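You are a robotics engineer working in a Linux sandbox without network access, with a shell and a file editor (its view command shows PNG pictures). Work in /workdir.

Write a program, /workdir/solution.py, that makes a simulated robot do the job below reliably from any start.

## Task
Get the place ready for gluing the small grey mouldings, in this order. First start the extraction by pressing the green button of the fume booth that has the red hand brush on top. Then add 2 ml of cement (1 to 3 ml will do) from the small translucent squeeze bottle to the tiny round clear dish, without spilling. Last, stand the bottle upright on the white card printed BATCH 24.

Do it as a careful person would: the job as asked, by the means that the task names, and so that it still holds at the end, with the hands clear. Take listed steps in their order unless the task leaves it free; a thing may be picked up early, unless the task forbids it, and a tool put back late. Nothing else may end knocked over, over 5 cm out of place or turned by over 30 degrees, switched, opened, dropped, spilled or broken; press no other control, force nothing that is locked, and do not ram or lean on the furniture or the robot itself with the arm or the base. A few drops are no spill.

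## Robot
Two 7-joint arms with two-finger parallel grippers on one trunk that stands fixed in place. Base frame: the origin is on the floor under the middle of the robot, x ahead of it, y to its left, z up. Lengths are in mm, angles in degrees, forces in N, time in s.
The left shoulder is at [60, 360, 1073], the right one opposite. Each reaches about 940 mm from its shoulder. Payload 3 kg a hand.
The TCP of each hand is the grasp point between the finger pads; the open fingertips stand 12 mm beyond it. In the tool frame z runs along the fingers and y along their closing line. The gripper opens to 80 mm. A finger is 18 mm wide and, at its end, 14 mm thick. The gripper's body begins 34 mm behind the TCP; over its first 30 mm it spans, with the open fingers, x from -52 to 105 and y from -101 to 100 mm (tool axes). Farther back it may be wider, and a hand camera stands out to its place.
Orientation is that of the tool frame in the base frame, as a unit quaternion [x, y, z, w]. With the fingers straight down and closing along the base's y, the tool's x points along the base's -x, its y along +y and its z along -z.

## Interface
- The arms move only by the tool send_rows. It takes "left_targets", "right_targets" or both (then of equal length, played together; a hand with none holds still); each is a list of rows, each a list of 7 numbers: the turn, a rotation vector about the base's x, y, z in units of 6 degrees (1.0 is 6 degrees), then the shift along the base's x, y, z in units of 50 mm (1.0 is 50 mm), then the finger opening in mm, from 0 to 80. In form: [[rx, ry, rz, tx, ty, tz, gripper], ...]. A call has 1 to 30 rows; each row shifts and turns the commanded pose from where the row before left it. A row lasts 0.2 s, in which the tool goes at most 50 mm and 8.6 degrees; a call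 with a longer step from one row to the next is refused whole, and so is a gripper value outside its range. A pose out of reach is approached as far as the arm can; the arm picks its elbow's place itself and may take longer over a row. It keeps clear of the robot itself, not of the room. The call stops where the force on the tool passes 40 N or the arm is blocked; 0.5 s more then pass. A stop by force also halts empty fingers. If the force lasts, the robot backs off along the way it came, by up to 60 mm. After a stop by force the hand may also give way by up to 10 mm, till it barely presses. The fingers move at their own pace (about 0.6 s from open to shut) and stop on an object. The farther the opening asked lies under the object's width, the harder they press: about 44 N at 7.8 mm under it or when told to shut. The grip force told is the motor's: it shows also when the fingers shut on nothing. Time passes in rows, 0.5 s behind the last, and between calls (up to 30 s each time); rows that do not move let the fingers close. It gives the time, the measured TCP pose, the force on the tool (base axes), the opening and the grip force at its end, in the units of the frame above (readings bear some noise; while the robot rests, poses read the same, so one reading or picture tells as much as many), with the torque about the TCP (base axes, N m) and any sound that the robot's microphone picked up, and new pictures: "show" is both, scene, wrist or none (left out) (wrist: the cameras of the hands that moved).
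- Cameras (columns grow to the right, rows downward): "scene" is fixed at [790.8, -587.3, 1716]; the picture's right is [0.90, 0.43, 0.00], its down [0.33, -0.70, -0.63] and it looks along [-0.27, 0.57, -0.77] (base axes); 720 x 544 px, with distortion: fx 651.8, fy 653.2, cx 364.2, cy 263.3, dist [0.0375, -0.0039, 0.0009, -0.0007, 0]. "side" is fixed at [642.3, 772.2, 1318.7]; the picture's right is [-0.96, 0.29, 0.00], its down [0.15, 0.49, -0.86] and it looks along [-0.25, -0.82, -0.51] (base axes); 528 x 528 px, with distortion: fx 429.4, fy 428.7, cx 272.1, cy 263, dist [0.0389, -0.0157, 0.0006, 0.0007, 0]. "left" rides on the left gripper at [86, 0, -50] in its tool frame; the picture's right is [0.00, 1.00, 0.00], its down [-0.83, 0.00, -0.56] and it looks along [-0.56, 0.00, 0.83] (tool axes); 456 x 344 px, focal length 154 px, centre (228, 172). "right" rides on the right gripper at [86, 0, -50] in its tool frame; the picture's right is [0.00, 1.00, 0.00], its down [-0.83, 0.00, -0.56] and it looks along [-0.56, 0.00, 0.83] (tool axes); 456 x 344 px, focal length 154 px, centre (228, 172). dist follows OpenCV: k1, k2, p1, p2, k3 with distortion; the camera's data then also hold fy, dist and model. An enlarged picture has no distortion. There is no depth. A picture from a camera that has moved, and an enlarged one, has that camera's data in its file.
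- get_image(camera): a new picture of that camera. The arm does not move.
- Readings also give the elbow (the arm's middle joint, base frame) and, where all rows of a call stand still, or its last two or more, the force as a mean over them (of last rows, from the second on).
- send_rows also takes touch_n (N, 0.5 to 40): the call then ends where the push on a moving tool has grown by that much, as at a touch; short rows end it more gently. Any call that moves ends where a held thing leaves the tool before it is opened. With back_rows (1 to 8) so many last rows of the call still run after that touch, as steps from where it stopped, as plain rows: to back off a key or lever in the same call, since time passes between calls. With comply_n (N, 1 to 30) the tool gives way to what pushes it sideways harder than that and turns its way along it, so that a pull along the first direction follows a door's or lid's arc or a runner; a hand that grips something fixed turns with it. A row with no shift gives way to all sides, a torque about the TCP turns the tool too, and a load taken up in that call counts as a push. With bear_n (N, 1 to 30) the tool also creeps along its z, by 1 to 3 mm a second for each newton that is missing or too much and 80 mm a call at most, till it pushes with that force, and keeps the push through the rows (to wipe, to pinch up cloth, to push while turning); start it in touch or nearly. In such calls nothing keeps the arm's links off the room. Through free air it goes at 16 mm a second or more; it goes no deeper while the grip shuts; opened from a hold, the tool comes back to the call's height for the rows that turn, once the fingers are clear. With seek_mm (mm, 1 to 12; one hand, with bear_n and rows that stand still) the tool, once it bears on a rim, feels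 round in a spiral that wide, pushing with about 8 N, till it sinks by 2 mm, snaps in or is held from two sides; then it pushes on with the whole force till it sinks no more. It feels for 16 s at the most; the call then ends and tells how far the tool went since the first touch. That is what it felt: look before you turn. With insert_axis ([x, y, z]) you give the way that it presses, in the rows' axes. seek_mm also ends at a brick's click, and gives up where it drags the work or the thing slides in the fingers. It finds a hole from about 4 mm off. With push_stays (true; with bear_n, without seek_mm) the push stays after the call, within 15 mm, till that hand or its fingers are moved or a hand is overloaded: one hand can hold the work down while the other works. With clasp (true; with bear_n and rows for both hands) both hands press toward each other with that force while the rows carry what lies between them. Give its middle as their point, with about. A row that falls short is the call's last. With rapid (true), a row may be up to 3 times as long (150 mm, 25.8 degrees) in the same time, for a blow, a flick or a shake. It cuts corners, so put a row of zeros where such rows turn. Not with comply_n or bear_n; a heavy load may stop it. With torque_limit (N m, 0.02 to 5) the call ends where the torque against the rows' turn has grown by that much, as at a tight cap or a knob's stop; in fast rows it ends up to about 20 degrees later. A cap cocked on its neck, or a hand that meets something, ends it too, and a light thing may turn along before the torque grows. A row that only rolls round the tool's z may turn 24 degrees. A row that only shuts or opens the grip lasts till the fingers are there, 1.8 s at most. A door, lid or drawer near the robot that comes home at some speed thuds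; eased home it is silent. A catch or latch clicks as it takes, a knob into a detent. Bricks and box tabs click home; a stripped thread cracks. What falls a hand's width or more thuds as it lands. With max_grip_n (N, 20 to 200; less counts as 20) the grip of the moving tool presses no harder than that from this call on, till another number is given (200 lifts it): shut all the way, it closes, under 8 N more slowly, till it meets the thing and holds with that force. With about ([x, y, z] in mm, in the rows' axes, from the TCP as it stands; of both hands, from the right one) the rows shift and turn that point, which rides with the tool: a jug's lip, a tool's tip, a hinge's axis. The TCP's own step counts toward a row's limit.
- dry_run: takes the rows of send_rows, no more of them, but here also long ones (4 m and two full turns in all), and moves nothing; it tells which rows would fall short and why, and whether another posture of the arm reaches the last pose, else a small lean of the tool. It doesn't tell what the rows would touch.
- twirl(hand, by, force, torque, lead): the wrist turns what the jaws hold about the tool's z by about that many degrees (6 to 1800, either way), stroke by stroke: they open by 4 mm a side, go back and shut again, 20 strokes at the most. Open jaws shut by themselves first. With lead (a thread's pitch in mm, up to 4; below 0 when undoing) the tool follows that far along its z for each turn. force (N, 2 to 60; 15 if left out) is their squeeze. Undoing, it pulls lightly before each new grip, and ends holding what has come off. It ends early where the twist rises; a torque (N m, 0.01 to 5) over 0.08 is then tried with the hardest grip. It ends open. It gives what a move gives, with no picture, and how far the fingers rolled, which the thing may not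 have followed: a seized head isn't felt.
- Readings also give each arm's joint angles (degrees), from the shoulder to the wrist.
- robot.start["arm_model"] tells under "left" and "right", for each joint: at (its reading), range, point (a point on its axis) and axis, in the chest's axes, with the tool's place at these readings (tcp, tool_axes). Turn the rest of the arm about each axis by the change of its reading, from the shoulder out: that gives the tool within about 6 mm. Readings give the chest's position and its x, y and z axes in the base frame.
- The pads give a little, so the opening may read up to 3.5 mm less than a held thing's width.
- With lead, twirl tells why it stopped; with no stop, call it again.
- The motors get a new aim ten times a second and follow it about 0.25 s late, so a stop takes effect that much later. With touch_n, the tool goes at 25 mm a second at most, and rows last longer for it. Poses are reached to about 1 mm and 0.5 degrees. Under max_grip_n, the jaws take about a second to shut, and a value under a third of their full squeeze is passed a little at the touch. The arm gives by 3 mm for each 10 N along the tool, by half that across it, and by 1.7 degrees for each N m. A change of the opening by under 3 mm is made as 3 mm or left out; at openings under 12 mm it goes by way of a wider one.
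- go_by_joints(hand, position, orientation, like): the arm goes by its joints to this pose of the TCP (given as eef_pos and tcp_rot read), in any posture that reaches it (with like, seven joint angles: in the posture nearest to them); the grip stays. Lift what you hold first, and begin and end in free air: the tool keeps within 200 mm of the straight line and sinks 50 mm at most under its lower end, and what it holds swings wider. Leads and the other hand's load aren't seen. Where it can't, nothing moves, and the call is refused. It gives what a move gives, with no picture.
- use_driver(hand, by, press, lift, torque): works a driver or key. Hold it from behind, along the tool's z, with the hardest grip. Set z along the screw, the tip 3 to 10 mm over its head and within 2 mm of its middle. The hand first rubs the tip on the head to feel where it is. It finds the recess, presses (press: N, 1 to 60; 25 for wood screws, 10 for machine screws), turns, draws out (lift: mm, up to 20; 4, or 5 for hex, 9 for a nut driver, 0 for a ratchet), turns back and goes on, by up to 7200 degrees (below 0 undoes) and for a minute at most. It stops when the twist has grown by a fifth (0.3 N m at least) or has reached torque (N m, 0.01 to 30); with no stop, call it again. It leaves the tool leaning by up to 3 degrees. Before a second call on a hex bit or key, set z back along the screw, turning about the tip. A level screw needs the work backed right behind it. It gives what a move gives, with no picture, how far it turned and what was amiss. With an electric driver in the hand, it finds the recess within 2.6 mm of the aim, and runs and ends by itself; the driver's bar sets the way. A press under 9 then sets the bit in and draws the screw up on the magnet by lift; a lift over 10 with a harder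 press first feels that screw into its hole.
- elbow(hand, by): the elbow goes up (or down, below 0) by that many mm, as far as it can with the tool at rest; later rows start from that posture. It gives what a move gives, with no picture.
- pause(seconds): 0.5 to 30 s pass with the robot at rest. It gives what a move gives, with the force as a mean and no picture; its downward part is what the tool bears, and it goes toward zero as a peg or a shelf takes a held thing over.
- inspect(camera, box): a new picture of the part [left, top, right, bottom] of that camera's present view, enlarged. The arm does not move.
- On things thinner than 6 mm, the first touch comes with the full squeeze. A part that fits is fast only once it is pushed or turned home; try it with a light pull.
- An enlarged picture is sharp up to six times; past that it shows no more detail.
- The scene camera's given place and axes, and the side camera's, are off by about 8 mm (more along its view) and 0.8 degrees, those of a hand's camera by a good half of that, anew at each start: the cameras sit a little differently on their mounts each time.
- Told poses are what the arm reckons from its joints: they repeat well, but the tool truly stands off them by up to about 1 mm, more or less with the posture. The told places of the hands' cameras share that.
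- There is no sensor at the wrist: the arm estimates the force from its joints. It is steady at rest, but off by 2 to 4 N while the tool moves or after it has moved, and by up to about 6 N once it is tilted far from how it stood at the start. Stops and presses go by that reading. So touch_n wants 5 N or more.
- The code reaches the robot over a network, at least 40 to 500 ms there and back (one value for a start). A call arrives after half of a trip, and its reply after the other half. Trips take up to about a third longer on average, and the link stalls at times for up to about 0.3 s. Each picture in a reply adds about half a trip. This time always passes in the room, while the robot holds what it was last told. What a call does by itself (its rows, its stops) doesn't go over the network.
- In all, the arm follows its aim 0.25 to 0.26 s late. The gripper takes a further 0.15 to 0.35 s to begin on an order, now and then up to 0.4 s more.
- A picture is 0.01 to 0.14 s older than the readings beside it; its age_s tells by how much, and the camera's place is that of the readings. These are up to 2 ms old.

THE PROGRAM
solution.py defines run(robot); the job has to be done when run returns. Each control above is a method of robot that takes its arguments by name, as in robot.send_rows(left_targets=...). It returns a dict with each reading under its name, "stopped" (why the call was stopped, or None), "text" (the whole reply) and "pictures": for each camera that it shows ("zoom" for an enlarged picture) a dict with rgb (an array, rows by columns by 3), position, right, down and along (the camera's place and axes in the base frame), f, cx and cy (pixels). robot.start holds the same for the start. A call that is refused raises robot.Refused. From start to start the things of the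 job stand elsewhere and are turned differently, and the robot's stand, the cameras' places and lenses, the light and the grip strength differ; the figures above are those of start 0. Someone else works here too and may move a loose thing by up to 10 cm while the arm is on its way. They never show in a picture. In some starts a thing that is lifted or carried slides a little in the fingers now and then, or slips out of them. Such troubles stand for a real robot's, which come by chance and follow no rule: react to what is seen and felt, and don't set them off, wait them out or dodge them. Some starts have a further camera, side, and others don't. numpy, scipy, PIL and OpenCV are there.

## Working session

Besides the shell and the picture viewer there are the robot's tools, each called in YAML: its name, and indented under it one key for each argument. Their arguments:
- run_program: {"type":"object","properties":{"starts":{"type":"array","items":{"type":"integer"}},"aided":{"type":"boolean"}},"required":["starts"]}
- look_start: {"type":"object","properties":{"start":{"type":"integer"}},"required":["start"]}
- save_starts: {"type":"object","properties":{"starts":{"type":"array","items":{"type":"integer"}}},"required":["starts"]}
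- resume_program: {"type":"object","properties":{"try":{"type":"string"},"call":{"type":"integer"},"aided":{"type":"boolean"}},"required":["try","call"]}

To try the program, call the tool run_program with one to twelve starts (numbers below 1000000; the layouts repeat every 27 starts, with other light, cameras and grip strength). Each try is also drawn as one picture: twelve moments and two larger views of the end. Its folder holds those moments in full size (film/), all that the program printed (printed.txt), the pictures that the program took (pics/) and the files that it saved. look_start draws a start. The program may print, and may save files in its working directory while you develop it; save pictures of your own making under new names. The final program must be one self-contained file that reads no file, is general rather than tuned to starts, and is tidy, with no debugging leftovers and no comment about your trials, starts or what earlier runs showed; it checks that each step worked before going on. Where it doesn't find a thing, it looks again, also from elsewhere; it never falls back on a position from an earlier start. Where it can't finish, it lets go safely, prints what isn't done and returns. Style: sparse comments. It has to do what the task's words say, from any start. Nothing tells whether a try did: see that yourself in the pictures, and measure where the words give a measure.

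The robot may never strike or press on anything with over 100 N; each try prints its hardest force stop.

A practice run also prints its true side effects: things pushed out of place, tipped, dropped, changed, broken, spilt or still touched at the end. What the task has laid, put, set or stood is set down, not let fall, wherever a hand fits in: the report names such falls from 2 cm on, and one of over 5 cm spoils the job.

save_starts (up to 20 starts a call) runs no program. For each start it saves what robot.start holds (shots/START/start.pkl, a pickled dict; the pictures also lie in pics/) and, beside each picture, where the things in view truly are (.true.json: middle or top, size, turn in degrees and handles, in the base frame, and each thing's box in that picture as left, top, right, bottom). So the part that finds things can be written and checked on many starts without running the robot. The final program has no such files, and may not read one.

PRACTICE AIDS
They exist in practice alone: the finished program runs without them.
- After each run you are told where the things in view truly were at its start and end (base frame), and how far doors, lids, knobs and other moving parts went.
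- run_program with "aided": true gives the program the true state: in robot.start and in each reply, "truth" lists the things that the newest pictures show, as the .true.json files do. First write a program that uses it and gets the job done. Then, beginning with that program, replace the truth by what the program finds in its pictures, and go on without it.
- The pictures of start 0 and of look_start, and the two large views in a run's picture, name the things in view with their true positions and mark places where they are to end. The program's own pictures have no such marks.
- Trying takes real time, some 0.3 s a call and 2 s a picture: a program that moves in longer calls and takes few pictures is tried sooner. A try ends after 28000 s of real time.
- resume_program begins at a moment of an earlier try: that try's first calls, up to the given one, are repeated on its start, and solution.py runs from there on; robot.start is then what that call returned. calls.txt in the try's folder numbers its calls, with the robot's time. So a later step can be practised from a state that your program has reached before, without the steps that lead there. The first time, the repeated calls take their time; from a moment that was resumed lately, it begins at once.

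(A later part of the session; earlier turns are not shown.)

```bash
cd /workdir && sed -n 1,330p src/e_job.py
```

```text
GRIPS = ((66.0, 38.0), (63.0, 41.0))  # the hand's pitch, and the TCP's height on the bottle
CARRY, FIRM = 20.0, 20.0  # the foot's height on the way; the grip's force
LOOK_TILT, DRY_TILT, READY_TILT, WET_TILT = 38.0, 80.0, 95.5, 101.5  # cement comes from about 99 degrees on
POUR_SHORT = 11.0  # the nozzle stays so far short of the dish's middle, as the jet carries on
ML_PER_NEWTON, DISH_ML_PER_MM, BOTTLE_ML_PER_MM = 0.06, 0.73, 1.5
WETTED_ML = 0.25  # the shaken cement stands that much higher on the bottle's wall
DOSE, LEAST_DOSE = 2.0, 1.2
BLIND_DOSE, PORTION = 1.6, 0.85  # mouldings that hide the dish's level may also take up room in it
HEADINGS = np.arange(0.0, 360.0, 15.0)
STANCES = [(heading, tilt) for heading in HEADINGS for tilt in (0, 5, 10, 20)]
STANCE_BONUS = [-1.5 * tilt for _, tilt in STANCES]


class Hold:
    """How the bottle sits in the hand: the pitch at which it is upright, and its foot in tool axes."""

    def __init__(self, pitch, foot, bias=None, readings=()):
        self.pitch, self.foot, self.bias, self.readings = pitch, foot, bias, readings
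        self.axes = attitude(0.0, pitch)
        self.tip = foot + BOTTLE_TIP * self.axes[2]
        self.middle = (foot + self.tip) / 2

    def pose(self, point, heading, tilt=0.0, along=0.0):
        """The hand's pose that has the bottle's axis, so far above its foot, at the point."""
        pitch = self.pitch - tilt
        return pose(point - attitude(heading, pitch) @ (self.foot + along * self.axes[2]), heading, pitch)

    def place(self, arm):
        return arm.read("eef_pos") + arm.tool @ self.foot

    def balls(self):
        ring = flat(np.arange(0.0, 360.0, 45.0))
        points = np.vstack([radius * ring + height * UP for height, radius in BOTTLE_RINGS])
        return np.c_[self.foot + points @ self.axes, np.zeros(len(points))]

    def measured(self, arm):
        """The hold as the camera shows it now; None if it shows no bottle."""
        tcp, tool = arm.read("eef_pos"), arm.tool
        view = arm.camera.look(tcp + 1.2 * self.balls()[:, :3] @ tool.T)
        found = find_held(view.reframed(self.place(arm), tool @ self.axes.T, hide_hand=False))
        if found is None:
            return None
        tip, shoulder = (self.foot + (point - BENCH * UP) @ self.axes for point in found)
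        seen = np.degrees(np.arctan2(tip[0] - shoulder[0], shoulder[2] - tip[2]))
        sight = (tip - arm.camera.offset) / np.linalg.norm(tip - arm.camera.offset)
        # A standing bottle shows the camera's bias, unless it leans; readings count once the tip has jumped.
        bias, readings = self.bias, self.readings
        if bias is None:
            bias, readings = (seen - self.pitch, ()) if abs(seen - self.pitch) < 3.5 else (0.0, (seen,))
        elif abs(np.cross(tip - self.tip, sight)[1]) > 0.45:
            readings = (seen - bias,)
        elif readings:
            readings += (seen - bias,)
        pitch = np.median(readings or self.pitch)
        return Hold(pitch, tip - BOTTLE_TIP * attitude(0.0, pitch)[2], bias, readings)

    def shift_to(self, other):
        return max(np.linalg.norm(other.foot - self.foot), np.linalg.norm(other.tip - self.tip))


class Pump:
    """Easing the grip lets air into the bottle, and shutting it drives cement out by the force's rise."""
    EASED, HIGHEST_EASED = 12.6, 14.5  # the gripper ignores a smaller stroke; a larger one overshoots the dish

    def __init__(self, arm):
        self.arm, self.stiffness, self.width = arm, 5.5, float(arm.read("opening"))

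    def ease(self):
        for tolerance in (1.9, 1.9, 2.2, 2.6, 3.0, 3.5):
            eased = self.arm.fingers(self.width - self.EASED / self.stiffness, 5)
            if self.EASED - tolerance < eased < self.HIGHEST_EASED:
                return eased
            self.stiffness *= np.clip(eased / self.EASED, 0.6, 1.5) ** 0.75
            self.arm.fingers(SHUT, 6)
        raise Slid("the grip could not be eased")


def grasp_route(point, heading, tilt, pitch, height):
    """Three poses up to a bottle that stands or lies with its foot at the point, and two that lift it."""
    hold, (ahead, _, down) = Hold(pitch, -height * attitude(0.0, pitch)[2]), attitude(heading, -tilt).T
    foot = resting(point, tilt)
    return ([hold.pose(foot - back * ahead - up * down, heading, tilt) for back, up in ((100, 40), (36, 22), (0, 0))]
            + [hold.pose(resting(point, left) + CARRY * UP, heading, left) for left in (tilt, tilt / 2)])


def over_dish(hold, dish, heading, lift, tilt):
    """The nozzle over the dish; the farther the bottle is tilted, the closer it comes to the bench."""
    c, s = np.cos(np.radians(tilt)), np.sin(np.radians(tilt))
    resting_height = max(r * s + (BOTTLE_TIP - h) * c for h, r in BOTTLE_RINGS)
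    height = resting_height + 3.5 + 0.3 * max(READY_TILT + 3 - tilt, 0) + lift
    return hold.pose(dish - POUR_SHORT * flat(heading) + height * UP, heading, tilt, BOTTLE_TIP)


def pour_route(hold, dish, come, heading, lift, tilts=()):
    """From upright before the dish, by a half tilt for a last look, to the nozzle over it."""
    tilts = LOOK_TILT, 55, 70, DRY_TILT, *tilts
    return [hold.pose(dish - 85 * flat(come) + CARRY * UP, come),
            hold.pose(dish - 45 * flat(come) + 99 * UP, come, LOOK_TILT, BOTTLE_TIP),
            *(over_dish(hold, dish, np.interp(tilt, (25, 75), (come, heading)), lift, tilt) for tilt in tilts)]


def set_route(hold, point, heading, tilt):
    """From before the point to just over it, and back again; a bottle that leans a little rights itself."""
    foot = resting(point, tilt)
    return [hold.pose(foot - back * flat(heading) + up * UP, heading, tilt)
            for back, up in ((80, CARRY), (0, CARRY), (0, 5), (40, 27))]


def carry_leads(start, goal):
    """Ways with the bottle low over the bench: straight, swerving, or a little higher."""
    middle = (start + goal) / 2
    shifts = [np.zeros(3), 25 * UP] + [size * flat(a) for a in (0.0, 90.0, 180.0, 270.0) for size in (70, 150)]
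    return [[middle + [*shift, 0, 0], goal] for shift in shifts]


class Job:
    def __init__(self, robot):
        self.link, self.obstacles = Link(robot), Obstacles()
        self.arms = [Arm(self.link, side, self.obstacles) for side in ("right", "left")]
        cells, shoulder = self.obstacles.cells, self.arms[1].shoulder
        trunk = (cells[..., 0] < shoulder[0] + 100) & (np.abs(cells[..., 1]) < shoulder[1] + 100)
        self.obstacles.put("robot", trunk, 390)
        self.obstacles.put("unseen", np.ones(Obstacles.SHAPE, bool), 90)
        self.arm, self.places = self.arms[0], dict.fromkeys(("bottle", "card", "dish"), np.full(3, np.inf))
        self.button = self.facing = self.pump = self.taken = self.came = self.lying = self.view = None
        self.fill, self.tilt, self.dead_ends = None, WET_TILT, []
        self.clicked, self.given, self.pumped, self.gauged = False, 0.0, 0.0, True

    def rest(self, arm, turn=0.0, pitch=0.0):
        arm.reach([pose([400, np.copysign(470, arm.shoulder[1]), BENCH + 460], 180 + turn, pitch)])

    # The extraction

    def start_extraction(self):
        for arm in self.arms:
            self.calibrate(arm)
        self.find_booth()
        self.press_button()

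    def calibrate(self, arm):
        for turn, pitch in ((0, -35), (30, -35), (-30, -25), (0, 0)):
            self.rest(arm, turn, pitch)
            if arm.camera.calibrate():
                return
        print(f"The {arm.side} hand's camera is used at its told place.")

    def booth_point(self, ahead, left, height=0.0):
        return on_bench(self.button + ahead * flat(self.facing) + left * flat(self.facing + 90), height)

    def booth_cells(self):
        return [(self.obstacles.cells - self.button[:2]) @ flat(self.facing + a)[:2] for a in (0, 90)]

    def map_booth(self):
        ahead, left = self.booth_cells()
        plan = (ahead > BOOTH_FRONT) & (left > BOOTH_SPAN[0]) & (left < BOOTH_SPAN[1])
        mouth = (ahead < 150) & (left > BOOTH_MOUTH[0]) & (left < BOOTH_MOUTH[1])
        self.obstacles.put("booth", plan & ~mouth, BOOTH_TOP)
        self.obstacles.put("lintel", plan, BOOTH_TOP, BOOTH_LINTEL)
        self.obstacles.put("sill", plan, 24)

    def find_booth(self):
        right, left = self.arms
        for arm, turn in ((right, 0), (right, -55), (right, -25), (left, 0), (left, 55), (right, 30), (right, -85)):
            self.rest(arm, turn, -35)
            view = arm.camera.look()
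            for self.button in find_buttons(view):
                self.facing = room_heading([view], bearing(self.button))
                if self.sight_button(arm, 60) and self.brush_on_top(arm):
                    return self.map_booth()
        raise Failure("no booth with a green button and a red brush on top was found")

    def sight_button(self, arm, reach):
        view = arm.camera.look([self.button + (STOP_ABOVE + reach) * UP, self.button - reach * UP])
        for point in find_buttons(view):
            if gap(point, self.button) < 2 * reach:
                self.button = point - BUTTON_DEPTH * flat(self.facing)
                return True
        return False

    def brush_on_top(self, arm):
        step = 2.0
        top = level_grid(self.booth_point(340, np.mean(BOOTH_SPAN)), 300, step, BOOTH_TOP + 50)
        colours, _ = arm.camera.look(top[::50, ::50].reshape(-1, 3)).sample(top)
        return tints(colours)["red"].sum() * step ** 2 > 1500

    def press_button(self):
        self.arm = arm = min(self.arms, key=lambda a: gap(a.shoulder, self.button))
        inward, fingertip = flat(self.facing), np.array([6.0, 0.0, 12.0])

        def stroke(heading, pitch):
            touch = self.button - attitude(heading, pitch) @ fingertip
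            return [pose(touch + shift, heading, pitch) for shift in (30 * UP - 95 * inward, -22 * inward, 4 * inward)]

        def press(force):
            options = [(turn, pitch) for turn in (0, -10, 10, -20, 20) for pitch in (75, 69)]
            bonus = [-abs(turn) / 5 - (75 - pitch) / 3 for turn, pitch in options]
            plans = [stroke(self.facing + turn, pitch) for turn, pitch in options]
            _, way, _ = arm.choose(plans, bonus, skip=("booth", "lintel"))
            arm.go(way)
            if not self.sight_button(arm, 40):
                return self.find_booth()
            self.map_booth()
            back, near, home = stroke(*way[-1, 3:])
            arm.go([near], step=25)
            reply = arm.go([home + [*(12 * inward), 0, 0]], step=2, touch_n=force)
            self.clicked = "click" in str(reply.get("heard"))
            arm.go([near, back], step=25)

        for force in (12, 16, 20, 20):
            arm.fingers(SHUT)
            with suppress(Stopped):
                press(force)
            if self.clicked:
                arm.opening = OPEN
                return self.rest(arm)
        raise Failure("the green button did not click")

    # Finding the things on the bench

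    def survey(self, stations):
        """Views down on the bench from places before the booth, given as (ahead, left)."""
        arm, views = self.arm, []
        options = [(turn, pitch) for turn in (0, -20, 20, -50, 50) for pitch in (17, 5)]
        for station in stations:
            target = self.booth_point(*station)
            try:
                arm.reach([arm.camera.stance(target, 450, self.facing + 180 + turn, pitch) for turn, pitch in options],
                          bonus=[-abs(turn) / 5 - (17 - pitch) / 3 for turn, pitch in options])
            except NoWay:
                continue
            views.append(arm.camera.panorama())
        return views

    def map_bench(self, views):
        def level(height):
            return np.dstack([self.obstacles.cells, np.full(Obstacles.SHAPE, BENCH + height)])

        ahead, left = self.booth_cells()
        known = (ahead > -80) & (left > BOOTH_MOUTH[0]) & (left < BOOTH_MOUTH[1])
        for name, tint, top in (("tray", "yellow", 23), ("bin", "blue", 85)):
            samples = [view.sample(level(top)) for view in views]
            self.obstacles.put(name, hulls(np.any([tints(c)[tint] & seen for c, seen in samples], 0), 60), top)
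        known |= np.any([seen for _, seen in samples], 0)
        self.obstacles.put("unseen", ~ndimage.binary_dilation(known, iterations=8), 90)
        self.obstacles.put("clutter", np.any([clutter(view, level(6)) for view in views], 0), 12)

    def visits(self, name, views):
        """Take the camera over the likeliest places for the thing in the views, one after the other."""
        if not views:
            return
        arm, kind, middle, reach = self.arm, KINDS[name], self.booth_point(*BENCH_MIDDLE), 420
        grid = level_grid(middle, reach, kind.coarse)
        scores = np.array([kind.scorer(view, middle, reach, kind.coarse) for view in views])
        scores = (scores.max(0) + scores.sum(0) / np.maximum(sum(view.sample(grid)[1] for view in views), 1)) / 2
        scores[self.obstacles.distance(grid, ("tray", "bin", "sill", "bottle")) == 0] = 0
        for _ in range(kind.guesses):
            guess = grid[np.unravel_index(np.argmax(scores), scores.shape)]
            scores[np.linalg.norm(grid - guess, axis=-1) < kind.radius + 10] = 0
            try:
                arm.reach([arm.camera.stance(guess, 200 + kind.top, heading, pitch)
                           for heading in HEADINGS[::2] for pitch in (30, 12)])
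            except NoWay:
                continue
            yield guess

    def search(self, name, views=None):
        """Find the thing anywhere on the bench: from high up, then close over each likely place."""
        self.forget(name)
        for stations in STATIONS:
            views = views or self.survey(stations)
            if any(self.sight(name, guess) for guess in self.visits(name, views)):
                return
            if name == "bottle" and any(self.sight_fallen(guess) for guess in self.visits("fallen", views)):
                return
            views = None
        raise Failure(f"the {name} was not found")

    def sight_fallen(self, near):
        """Look for the bottle lying with its foot near a point, and note where its nozzle points."""
        kind = KINDS["fallen"]
        area = near, kind.radius + 25, kind.fine
        scores, headings = fallen_fit(self.arm.camera.look(around(near, kind.radius + 15, high=kind.top)), *area)
        best = np.unravel_index(np.argmax(scores), scores.shape)
        if scores[best] > kind.least:
            self.note("bottle", level_grid(*area)[best])
            self.lying = headings[best]
        return scores[best] > kind.least

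    def sight(self, name, near):
        """Look for the thing near a point, from where the hand is, and note its place."""
        kind = KINDS[name]
        on_card = name == "bottle" and gap(near, self.places["card"]) < CARD_SIZE[1] / 2 + 15
        base = CARD_TOP * on_card
        view = self.arm.camera.look(around(near, kind.radius + 18, base, base + kind.top))
        self.view = view.reframed(on_bench([0, 0], base), np.eye(3))
        score, place = best_place(kind.scorer, self.view, near, kind.radius + 45, kind.fine)
        # Less is asked of a thing that shows up just where it was before.
        found = score > kind.least * (0.65 if gap(place, self.places[name]) < 6 else 1.0)
        if found:
            self.note(name, place + base * UP)
        return found

    def note(self, name, place):
        self.places[name] = place
        self.obstacles.layers.pop("lost " + name, None)
        if name == "bottle":
            self.lying = None
        if name != "dish":
            self.obstacles.erase("clutter", self.obstacles.disc(place, BOTTLE_RADIUS + 9))
        if name != "card":
            self.obstacles.put(name, self.obstacles.disc(place, KINDS[name].radius + 2), KINDS[name].top + 1)

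    def forget(self, name):
        """Rise clear of whatever stands on the bench, as the thing may be anywhere."""
        here = self.arm.pose
        self.obstacles.layers.pop(name, None)
        if here[2] < BENCH + 150:
            goals = [pose(on_bench(here, 150) - back * flat(self.facing), *here[3:]) for back in (0, 50, 100)]
            self.arm.reach(goals, bonus=[0, -5, -10], leads=straight)
        self.obstacles.put("lost " + name, np.ones(Obstacles.SHAPE, bool), KINDS[name].top + 3)

    def still_there(self, name, tolerance):
        """Whether the thing is seen where it was; if not, its new place is found, with the hand empty."""
        expected, held = self.places[name], self.arm.hold
        if self.sight(name, expected):
            return gap(self.places[name], expected) <= tolerance
        if held:
            self.put_back()
```

```bash
cd /workdir && sed -n 330,640p src/e_job.py; cat ed.py; cat dev.py x4.py r3.py; cat t_bt.py
```

```text
            self.put_back()
        self.search(name)
        if held:
            self.pick_up()
        return False

    # Handling the bottle

    def with_bottle(self, action):
        """Take the bottle if need be and do the action; after a slide, a slip or a dead end, take it anew."""
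        for _ in range(6):
            try:
                try:
                    if not self.arm.hold:
                        self.pick_up()
                    return action()
                except Slid:
                    self.stand_aside()
                except NoWay:
                    if not self.arm.hold:
                        raise
                    self.dead_ends.append(self.came)
                    self.stand_aside()
            except Stopped:
                self.arm.fingers(SHUT if self.arm.hold else OPEN, 6)
            except Slipped:
                self.let_go()
                self.search("bottle")
        raise Failure("the bottle kept slipping, or the arm found no way with it")

    def let_go(self):
        self.arm.hold = None
        self.arm.fingers(OPEN, 5)

    def check_hold(self, limit=7.0):
        """Note how the bottle sits in the hand, and see that it has not slid since it was taken."""
        arm = self.arm
        hold = arm.hold.measured(arm) or arm.hold.measured(arm)
        if hold is None:
            raise Slid("the bottle is not seen in the fingers")
        arm.hold = hold
        if self.taken.shift_to(hold) > limit or abs(arm.read("opening") - self.pump.width) > 2:
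            raise Slid("the bottle moved in the fingers")

    def carry(self, way):
        """Follow the way in short legs, so that a bottle which has slid is not dragged far."""
        arm = self.arm
        path = arm.path(way, 20, 6)
        feet = np.vstack([arm.pose, path])
        feet = feet[:, :3] + attitude(feet[:, 3], feet[:, 4]) @ arm.hold.foot
        travel = np.cumsum(np.linalg.norm(np.diff(feet, axis=0), axis=1))
        for leg in np.split(path, np.flatnonzero(np.diff(travel // 45)) + 1):
            arm.go(leg, step=25)
            self.check_hold()

    def pick_up(self):
        arm = self.arm
        for _ in range(5):
            tilt, headings = (0.0, HEADINGS) if self.lying is None else (90.0, [self.lying])
            grips = [(heading, tilt, *grip) for heading in headings for grip in GRIPS]
            bonus = [-8.0 * (grip[2:] != GRIPS[0]) - sum(max(90 - abs(wrap(grip[0] - h)), 0) for h in self.dead_ends)
                     for grip in grips]
            plans = [grasp_route(self.places["bottle"], *grip) for grip in grips]
            index, way, _ = arm.choose(plans, bonus, skip=("bottle",))
            arm.go(way)
            if not tilt and not self.still_there("bottle", 8):
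                continue
            place = self.places["bottle"]
            if not (tilt or self.pumped):
                self.fill = fill_level(self.view, place) or self.fill
            route = grasp_route(place, way[-1, 3], *grips[index][1:])
            arm.go(route[1:3], step=15)
            planned = Hold(arm.pose[4] + tilt, (resting(place, tilt) - arm.read("eef_pos")) @ arm.tool)
            seen = planned.measured(arm)
            if seen is None or np.linalg.norm(seen.middle - planned.middle) > 7 or abs(seen.pitch - planned.pitch) > 12:
                arm.go(route[1::-1], step=15)
                if tilt:
                    self.search("bottle")
                continue
            arm.hold, self.taken, self.came = seen, seen, way[-1, 3]
            self.obstacles.layers.pop("bottle")
            arm.fingers(SHUT, 8, max_grip_n=FIRM)
            self.pump = Pump(arm)
            arm.go(route[3:], step=10, turn=5)
            return self.check_hold()
        raise Failure("the bottle could not be picked up")

    def stand_aside(self):
        """Stand the bottle where it has come down, or on the nearest bare spot back toward its old place."""
        arm = self.arm
        if arm.read("opening") < 12:
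            raise Slipped("the fingers are empty")
        foot, home = arm.hold.place(arm), self.places["bottle"]
        tilt = arm.hold.pitch - arm.pose[4]
        if foot[2] < BENCH + 10 and abs(tilt) < 18:
            return self.lower(on_bench(foot), arm.pose[3], tilt)
        spots = np.linspace(on_bench(foot), home, 8)
        bare = self.obstacles.distance(spots, ("clutter", "dish", "tray", "bin", "sill")) > BOTTLE_RADIUS + 10
        spot = next((spot for spot in spots[bare] if gap(spot, self.places["card"]) > 100), home)
        plans = [set_route(arm.hold, spot, *option)[1:] for option in STANCES]
        index, way, _ = arm.choose(plans, STANCE_BONUS, carry_leads, skip=("clutter",))
        arm.go(way, step=25, turn=6)
        self.lower(spot, way[-1, 3], STANCES[index][1])

    def lower(self, point, heading, tilt):
        """Set the bottle down by touch, draw back, and see where it stands."""
        arm = self.arm
        for force in (7, 10, 14):
            arm.go([set_route(arm.hold, point, heading, tilt)[2] - [0, 0, 7, 0, 0]], step=2, touch_n=force)
            arm.hold = arm.hold.measured(arm) or arm.hold
            if arm.pose[2] < set_route(arm.hold, point, heading, tilt)[2][2]:
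                break
        self.let_go()
        self.note("bottle", point)
        first, *backs = (arm.pose + [*(up * UP - back * flat(heading)), 0, 0]
                         for back, up in ((36, 22), (100, 40), (70, 70), (40, 110)))
        arm.go([first], step=15)
        with suppress(NoWay):
            arm.reach(backs, bonus=[0, -10, -20], leads=straight)
        if not self.sight("bottle", point):
            self.search("bottle")

    # The cement

    def add_cement(self):
        self.arm = min(self.arms, key=lambda a: gap(a.shoulder, self.booth_point(*BENCH_MIDDLE)))
        views = self.survey(STATIONS[0])
        if not views:
            raise Failure("the bench could not be looked over")
        self.facing = room_heading(views, self.facing)
        self.map_booth()
        self.map_bench(views)
        # The bottle may be moved meanwhile, so it is looked at again before the hand comes down.
        for name in ("bottle", "card", "dish", "bottle"):
            self.search(name, views)
        for _ in range(6):
            self.with_bottle(self.pour)
            if not self.gauged:
                self.with_bottle(self.put_back)
                self.count_by_fill()
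            if self.given >= LEAST_DOSE:
                return
            self.tilt += 1.5 * (self.given < self.pumped / 2)
        raise Failure(f"only about {self.given:.1f} ml were added")

    def put_back(self):
        """Stand the bottle where it was taken, if possible from the same side."""
        arm, home = self.arm, self.places["bottle"]
        bonus = np.add(STANCE_BONUS, [-abs(wrap(heading - self.came)) / 8 for heading, _ in STANCES])
        index, way, _ = arm.choose([set_route(arm.hold, home, *option)[1:] for option in STANCES], bonus, carry_leads)
        self.carry(way)
        self.lower(home, way[-1, 3], STANCES[index][1])

    def count_by_fill(self):
        """Where the dish didn't show what it got, weigh the count against what the standing bottle has lost."""
        self.link.call("pause", seconds=4)
        seen = self.fill and self.sight("bottle", self.places["bottle"])
        fill = seen and fill_level(self.view, self.places["bottle"])
        if fill:
            lost = (self.fill - fill) * BOTTLE_ML_PER_MM + WETTED_ML
            self.given, self.gauged = np.clip((self.given + lost) / 2, lost - 0.4, lost + 0.4), True

    def plan_pour(self):
        """The way to the dish, the poses over it and the nozzle's lift; in a tight spot, from a finer choice."""
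        arm, tilts = self.arm, (90, READY_TILT, self.tilt + 0.5)
        for step, swings, lifts in ((15, (0, -35, 35), (0, 4, 8)), (5, (0, -35, 35, -70, 70), (2, 5, 8, 12, 16))):
            options = [(heading + swing, heading, lift)
                       for heading in range(0, 360, step) for swing in swings for lift in lifts]
            plans = [pour_route(arm.hold, self.places["dish"], *option, tilts) for option in options]
            try:
                index, way, rest = arm.choose(plans, [-abs(a - b) / 12 - 2 * lift for a, b, lift in options],
                                              carry_leads, opening=self.pump.width)
                return way, rest, options[index][2]
            except NoWay:
                self.check_hold(limit=2.5)
        raise NoWay("the bottle cannot be brought over the dish")

    def pour(self):
        arm = self.arm
        for _ in range(8):
            if self.given >= BLIND_DOSE:
                return
            hold = arm.hold
            way, rest, lift = self.plan_pour()
            come, heading = way[-1, 3], rest[-1, 3]
            self.carry(way)
            arm.go(rest[:2], step=15, turn=5)
            self.check_hold()
            if hold.shift_to(arm.hold) > 4 or not self.still_there("dish", 6):
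                continue
            route = pour_route(arm.hold, self.places["dish"], come, heading, lift)
            arm.go(route[2:], step=10, turn=4)
            finished = self.dose(heading, lift)
            arm.go(route[-2::-1], step=10, turn=5)
            if finished:
                return
            self.check_hold()
        raise Failure(f"only about {self.given:.1f} ml were added")

    def dose(self, heading, lift):
        """Dip till there is enough or the count needs a check; False if the dish or the held bottle has moved."""
        arm, planned, before, pumped = self.arm, self.arm.hold, self.given, self.pumped
        view = self.view_dish()
        if view is None:
            return False
        dish = rim_centre(view, self.places["dish"])
        first, shown, unseen = self.gauged and dish_level(view, dish), before, 0
        goal = DOSE if first else min(before + PORTION, BLIND_DOSE)
        for _ in range(10):
            eased = self.pump.ease()
            seen = arm.hold.measured(arm)
            if view is None or seen is None or planned.shift_to(seen) > 3:
                arm.fingers(SHUT, 6)
                return False
            arm.hold = seen
            gain = ML_PER_NEWTON * max(self.dip(heading, lift) - eased, 0)
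            self.given, self.pumped, unseen = self.given + gain, self.pumped + gain, unseen + 1
            view = self.view_dish()
            level = first and view and dish_level(view, dish)
            if level:
                self.given = before + (level - first) * DISH_ML_PER_MM
                gain, shown, unseen = (self.given - shown) / unseen, self.given, 0
            self.gauged = not unseen and shown - before > self.pumped - pumped - 1.4
            # A first thin film hides the level, and so does a dish that is brim full.
            doubt = not self.gauged and (level or shown - before > 1.05)
            if doubt or self.given + min(gain, 1.2) / 2 >= goal:
                break
        return True

    def dip(self, heading, lift):
        """Squeeze in one brief dip, since cement may run by itself while the nozzle points down."""
        arm, ready = self.arm, self.tilt - (WET_TILT - READY_TILT)
        down = [*np.linspace(DRY_TILT, ready, 6)[1:], ready, ready]
        wet = [self.tilt - 0.3 * (row % 2) for row in range(5)]
        path = [over_dish(arm.hold, self.places["dish"], heading, lift, tilt)
                for tilt in (*down, *wet, *np.linspace(ready, DRY_TILT, 5))]
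        arm.follow(np.array(path), shut_from=len(down) + 2)
        return float(arm.read("grip_force"))

    def view_dish(self):
        """A view of the dish once the cement has settled; None if the dish is no longer under the nozzle."""
        dish, kind = self.places["dish"], KINDS["dish"]
        self.link.call("pause", seconds=2.5)
        view = self.arm.camera.look(around(dish, DISH_RADIUS + 7, high=DISH_TOP))
        score, place = best_place(kind.scorer, view, dish, 2 * DISH_RADIUS, kind.fine)
        return view if score > kind.least / 3 and gap(place, dish) < 5 else None

    # The card

    def stand_bottle(self):
        for _ in range(3):
            self.with_bottle(self.set_on_card)
            if self.lying is None and gap(self.places["bottle"], self.places["card"]) < 15:
                with suppress(NoWay):
                    self.rest(self.arm)
                return
        raise Failure("the bottle did not stay on the middle of the card")

    def set_on_card(self):
        arm = self.arm
        for _ in range(5):
            plans = [set_route(arm.hold, self.places["card"] + CARD_TOP * UP, *option) for option in STANCES]
            index, way, _ = arm.choose(plans, STANCE_BONUS, carry_leads)
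            hold = arm.hold
            self.carry(way)
            if hold.shift_to(arm.hold) < 4 and self.still_there("card", 8):
                stance = self.places["card"] + CARD_TOP * UP, way[-1, 3], STANCES[index][1]
                self.carry(set_route(arm.hold, *stance)[1:2])
                return self.lower(*stance)
        raise Failure("the card did not stay in its place")

    def give_up(self):
        """Stand the bottle down if it is held, let go, and take the hand away."""
        for action in [self.stand_aside] * bool(self.arm.hold) + [self.let_go, partial(self.rest, self.arm)]:
            try:
                action()
            except Failure as failure:
                print(f"While clearing the hand: {failure}.")


def run(robot):
    job = Job(robot)
    steps = [("starting the extraction", job.start_extraction), ("adding the cement", job.add_cement),
             ("standing the bottle on the card", job.stand_bottle)]
    for index, (_, step) in enumerate(steps):
        try:
            step()
        except Failure as failure:
            print(f"Not done: {', '.join(name for name, _ in steps[index:])}; {failure}.")
            return job.give_up()
    print(f"Done: the extraction is on, about {job.given:.1f} ml were added, and the bottle stands on the card.")
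def sub(f,a,b):
    f='src/'+f if not f.endswith('x4.py') else f
    s=open(f).read(); assert s.count(a)==1,(f,a,s.count(a)); open(f,'w').write(s.replace(a,b))
def span(f,a,b,new):
    f='src/'+f; s=open(f).read(); assert s.count(a)==1,(a,s.count(a)); i=s.index(a); j=s.index(b,i); open(f,'w').write(s[:i]+new+s[j:])


import pickle as _pk
np.set_printoptions(precision=1, suppress=True, linewidth=200)
TRUTH = {}
_call = Link.call
def _note(reply):
    T = reply.get('truth') or []
    for t in (T['things'] if isinstance(T, dict) else T): TRUTH[t['name']] = t
def _call2(self, control, **a):
    r = _call(self, control, **a); _note(r); return r
Link.call = _call2
def thing(k):
    for n, t in TRUTH.items():
        if k in n: return t
_N = [0]
def keep(name, view, arm=None, **more):
    _N[0] += 1
    d = dict(rgb=view.rgb, position=view.position, axes=view.axes, f=view.f, centre=view.centre, truth={k: thing(k) for k in ('green start button of the left', 'bottle', 'dish', 'card')}, **more)
    if arm: d.update(tcp=arm.read('eef_pos'), tool=arm.tool, opening=float(arm.read('opening')), side=arm.side)
    _pk.dump(d, open(f'{_N[0]:02d}_{name}.pkl', 'wb'))
# logging wrappers round the real program (works aided or not)
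LOG=[]
def _t(s): return f"{s.link.state['time']:.0f}"
_look=Camera.look
def look(s,points=None): s.last=v=_look(s,points); return v
Camera.look=look
_bp=best_place
def best_place(*a):
    r=_bp(*a); _bp.last=r; return r
_sight=Job.sight
def sight(s,name,near):
    ok=_sight(s,name,near); sc,p=_bp.last; t=thing(name); keep(name,s.arm.camera.last,s.arm,near=near,score=sc,place=p)
    print(f"{_t(s)} {name[0]}{'' if ok else ' NO'} {sc:.2f}", f"e{gap(p,t['centre']):.1f}" if t else p[:2], f"d{gap(p,near):.0f}" if gap(p,near)>6 else '',end='| '); return ok
Job.sight=sight
_meas=Hold.measured
def measured(s,arm):
    h=_meas(s,arm); keep('hold',arm.camera.last,arm,hold=(s.pitch,s.foot))
    print('h NO|' if h is None else f"h{s.shift_to(h):.1f} p{h.pitch:.0f} {h.foot}|" if s.shift_to(h)>2.5 else f'j{h.pitch-s.pitch:+.1f} ' if len(h.readings)==1 else '.',end=''); return h
Hold.measured=measured
_surv=Job.survey
def survey(s,st):
    vs=_surv(s,st); [keep('survey',v,s.arm) for v in vs]; print('survey',end='| '); return vs
Job.survey=survey
_fing=Arm.fingers
def fingers(s,o,rows=4,**k):
    f=_fing(s,o,rows,**k)
    if s.hold: print(f'{f:.1f}' if o==0 else f'({f:.1f})',end=' ')
    return f
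Arm.fingers=fingers
_sq=Job.dose
def dose(s,*t):
    print('\nDOSE h%.0f l%d'%t,end=' '); r=_sq(s,*t); print(f"given {s.given:.2f}/{s.pumped:.2f}",end='| '); return r
_dip=Job.dip
def dip(s,*a): f=_dip(s,*a); print(f'>{f:.1f}',end=' '); return f
Job.dip=dip
Job.dose=dose
_go=Arm.go
def go(s,route,step=40.,turn=7.,**k):
    st={a:b for a,b in s.link.state.items() if a!='pictures'}; p0=s.pose; q0=s.read('joint angles')
    try: r=_go(s,route,step,turn,**k)
    except Failure as f:
        print('EXC',f,'from',p0,q0,'to',np.array(route)[-1],'at',s.pose,s.read('joint angles'),s.read('force'),s.read('opening'),end='| ')
        _pk.dump(dict(state=st,end={a:b for a,b in s.link.state.items() if a!='pictures'},route=route,start=s.link.robot.start,layers=s.obstacles.layers,places=JOB[0].places,side=s.side),open('exc%d.dat'%_N[0],'wb')); raise
    if step==2 and s.hold: print('touch' if r['stopped'] else 'notouch',f"{s.pose[2]-route[0][2]-2:.1f}",end='| ')
    return r
Arm.go=go
JOB=[]; _init=Job.__init__
def init(s,robot): _note(robot.start); _init(s,robot); JOB.append(s)
Job.__init__=init
_cal=Camera.calibrate
def calibrate(s):
    o=s.offset; ok=_cal(s)
    if not ok: print('CAL NO',end='| '); keep('pads',s.last,s.arm)
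    return ok
Camera.calibrate=calibrate
_cl=dish_level
def dish_level(v,dish):
    l=_cl(v,dish); print('L',l and round(l,1),end='| '); return l
_vd=Job.view_dish
def view_dish(s):
    v=_vd(s); keep('level',s.arm.camera.last,s.arm,place=s.places['dish'],tilt=s.tilt); print('' if v else 'GONE|',end=''); return v
Job.view_dish=view_dish
_ch=Arm.choose
def choose(s,*a,**k):
    try: return _ch(s,*a,**k)
    except NoWay:
        if s.hold or k.get('skip')==('bottle',): _pk.dump(dict(state={k:v for k,v in s.link.state.items() if k!='pictures'},start=s.link.robot.start,layers=s.obstacles.layers,hold=s.hold and s.hold.__dict__,places=JOB[0].places,plans=a[0],side=s.side),open('noway.dat','wb')); print('NOWAY',end='| ')
        raise
Arm.choose=choose
_sa=Job.stand_aside
def stand_aside(s): print('ASIDE',end='| '); _sa(s)
Job.stand_aside=stand_aside
_fl=fill_level
def fill_level(v,p):
    f=_fl(v,p); s=JOB[0]; print('FILL',f and (round(f,2) if not s.pumped or not s.fill else 'lost %.2f'%((s.fill-f)*1.5+.25)),end='| '); return f
_rest=Job.rest
def rest(s,arm,*a):
    if s.given>0 and s.fill and not arm.hold:
        g=s.given; s.count_by_fill(); s.given=g
    _rest(s,arm,*a)
Job.rest=rest

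import pickle
np.set_printoptions(precision=2,suppress=True,linewidth=200)
Camera.__init__=lambda s,a:None
N=[0]
def run(robot):
    link=Link(robot); arm=Arm(link,'left',Obstacles()); arm.opening=SHUT
    def shot(tag,box=(148,20,308,260)):
        r=robot.inspect(camera='left',box=list(box)); N[0]+=1
        pickle.dump(dict(rgb=r['pictures']['zoom']['rgb']),open(f'{N[0]:02d}_{tag}.pkl','wb'))
    def wait(n,tag,s=.5):
        for _ in range(n): link.call('pause',seconds=s); print(tag,arm.read('grip_force'),arm.read('opening'),end=' | '); shot(tag)
    hold=Hold(66.15,np.array([-34.8,-.1,13.5])); dish=np.array([522.6,130.5,750.]); H=255
    def at(t,off=(0,0),lift=0,h=H): return over_dish(hold,dish+[*off,0],h,lift,t)
    def tilt(): return hold.pitch-arm.pose[4]
    exec(EXP,{**globals(),**locals()})
import os; os.environ['OMP_NUM_THREADS']='1'
import glob,pickle,re,time
s=''.join(open(f).read() for f in sorted(glob.glob('src/*.py'))).replace("BOTTLE_TIP / 2])))","BOTTLE_TIP / 2]),tilt,heading))")
exec(s); cv2.setNumThreads(1)
fs=sorted(glob.glob('runs/06[1-9]*/*bottle.pkl')+glob.glob('runs/07*/*bottle.pkl'))
def one(f):
    d=pickle.load(open(f,'rb')); v=View(d['rgb'],d['f'],d['centre'],d['position'],d['axes'])
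    if not 0.165<d['score']<0.265: return
    t=time.time(); sc,p,tilt,h=leaning_fit(v,d['place'])
    return f"{f[5:8]}{f[14:-11]} {d['score']:.2f}>{sc:.2f}"+(f" t{tilt} h{h:.0f} {p[:2].round()}" if sc>.27 else '')+(f' {time.time()-t:.0f}s' if f.endswith('31_bottle.pkl') else '')
from multiprocessing import Pool
print(*filter(None,Pool(2).map(one,fs,4)),sep='; ')
```

```bash
cd /workdir && ls runs | tail -14; cat runs/073_start433/printed.txt; echo; cat runs/073_start435/printed.txt; echo
```

```text
072_start427
072_start428
072_start429
072_start430
073_start433
073_start435
073_start438
073_start439
073_start440
073_start442
073_start444
073_start448
073_start452
073_start457
survey| 43 b 0.40 [571.6 124.1] | 48 c 0.72 [363.4 192.5] | 55 d 0.52 [686.6 394.5] | 61 b 0.44 [572.6 122. ] | 70 b 0.37 [570.3 121.2] | FILL 23.65| .20.0 .......98 d 0.32 [686.6 394. ] | 
DOSE h-315 l8 L None| (10.8) .>20.0 (10.4) 20.0 (10.8) .>19.9 given 1.10/1.10| .....notouch -0.1| .160 b 0.38 [569.5 121.3] | 165 b 0.38 [569.4 121.3] | FILL lost 2.87| 167 b 0.37 [569.1 121.2] | .19.7 .......186 c 0.66 [361.3 191. ] | ..touch -0.2| .200 b 0.35 [360.8 191.6] | 205 b 0.36 [360.9 191.7] | FILL lost 3.10| Done: the extraction is on, about 2.5 ml were added, and the bottle stands on the card.

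survey| 38 b 0.56 [630.1 340.5] | 42 c 0.78 [406.1 274.2] | 49 d 0.52 [744.9 387.8] d6| 54 b 0.51 [631.2 341.7] | 57 b 0.36 [631.6 340.2] | FILL 24.95| .19.9 ....72 d 0.31 [745.1 387.2] | 
DOSE h45 l4 L None| (13.0) .>19.5 (13.1) .>20.3 given 0.82/0.82| ..touch -0.5| .114 b 0.36 [631.6 341.3] | 118 b 0.35 [631.8 341.1] | FILL lost 0.70| 120 b 0.37 [631.8 341.2] | .20.3 ...EXC the bottle slipped out of the fingers from [685.8 327.7 807.9  44.7  66.1] [  16.8   37.7   -3.7  116.5 -107.5   53.2  -26.1] to [718.2 359.9 816.8  45.   28. ] at [718.8 359.7 816.3  45.3  28.2] [ -6.4  36.8   7.3 109.4 -63.2  26.6 -80.1] [ 0.4 -0.8 -0.4] 31.2| survey| 150 b NO 0.24 [702.8 342.5] d7| 153 b NO 0.20 [283.3 244. ] d38| 154 b NO 0.21 [254.1 226.9] d28| survey| 187 b NO 0.25 [706.6 343.9] d10| 190 b NO 0.10 [251.4  90.6] d45| 193 b NO 0.08 [503.2  -1.2] d35| survey| 226 b NO 0.24 [706.6 344.7] d9| 229 b NO 0.21 [237.  321.6] d40| 230 b NO 0.18 [285.8 274.4] d40| Not done: adding the cement, standing the bottle on the card; the bottle was not found.
257 b NO 0.02 [690.4 282.7] d83| 
```

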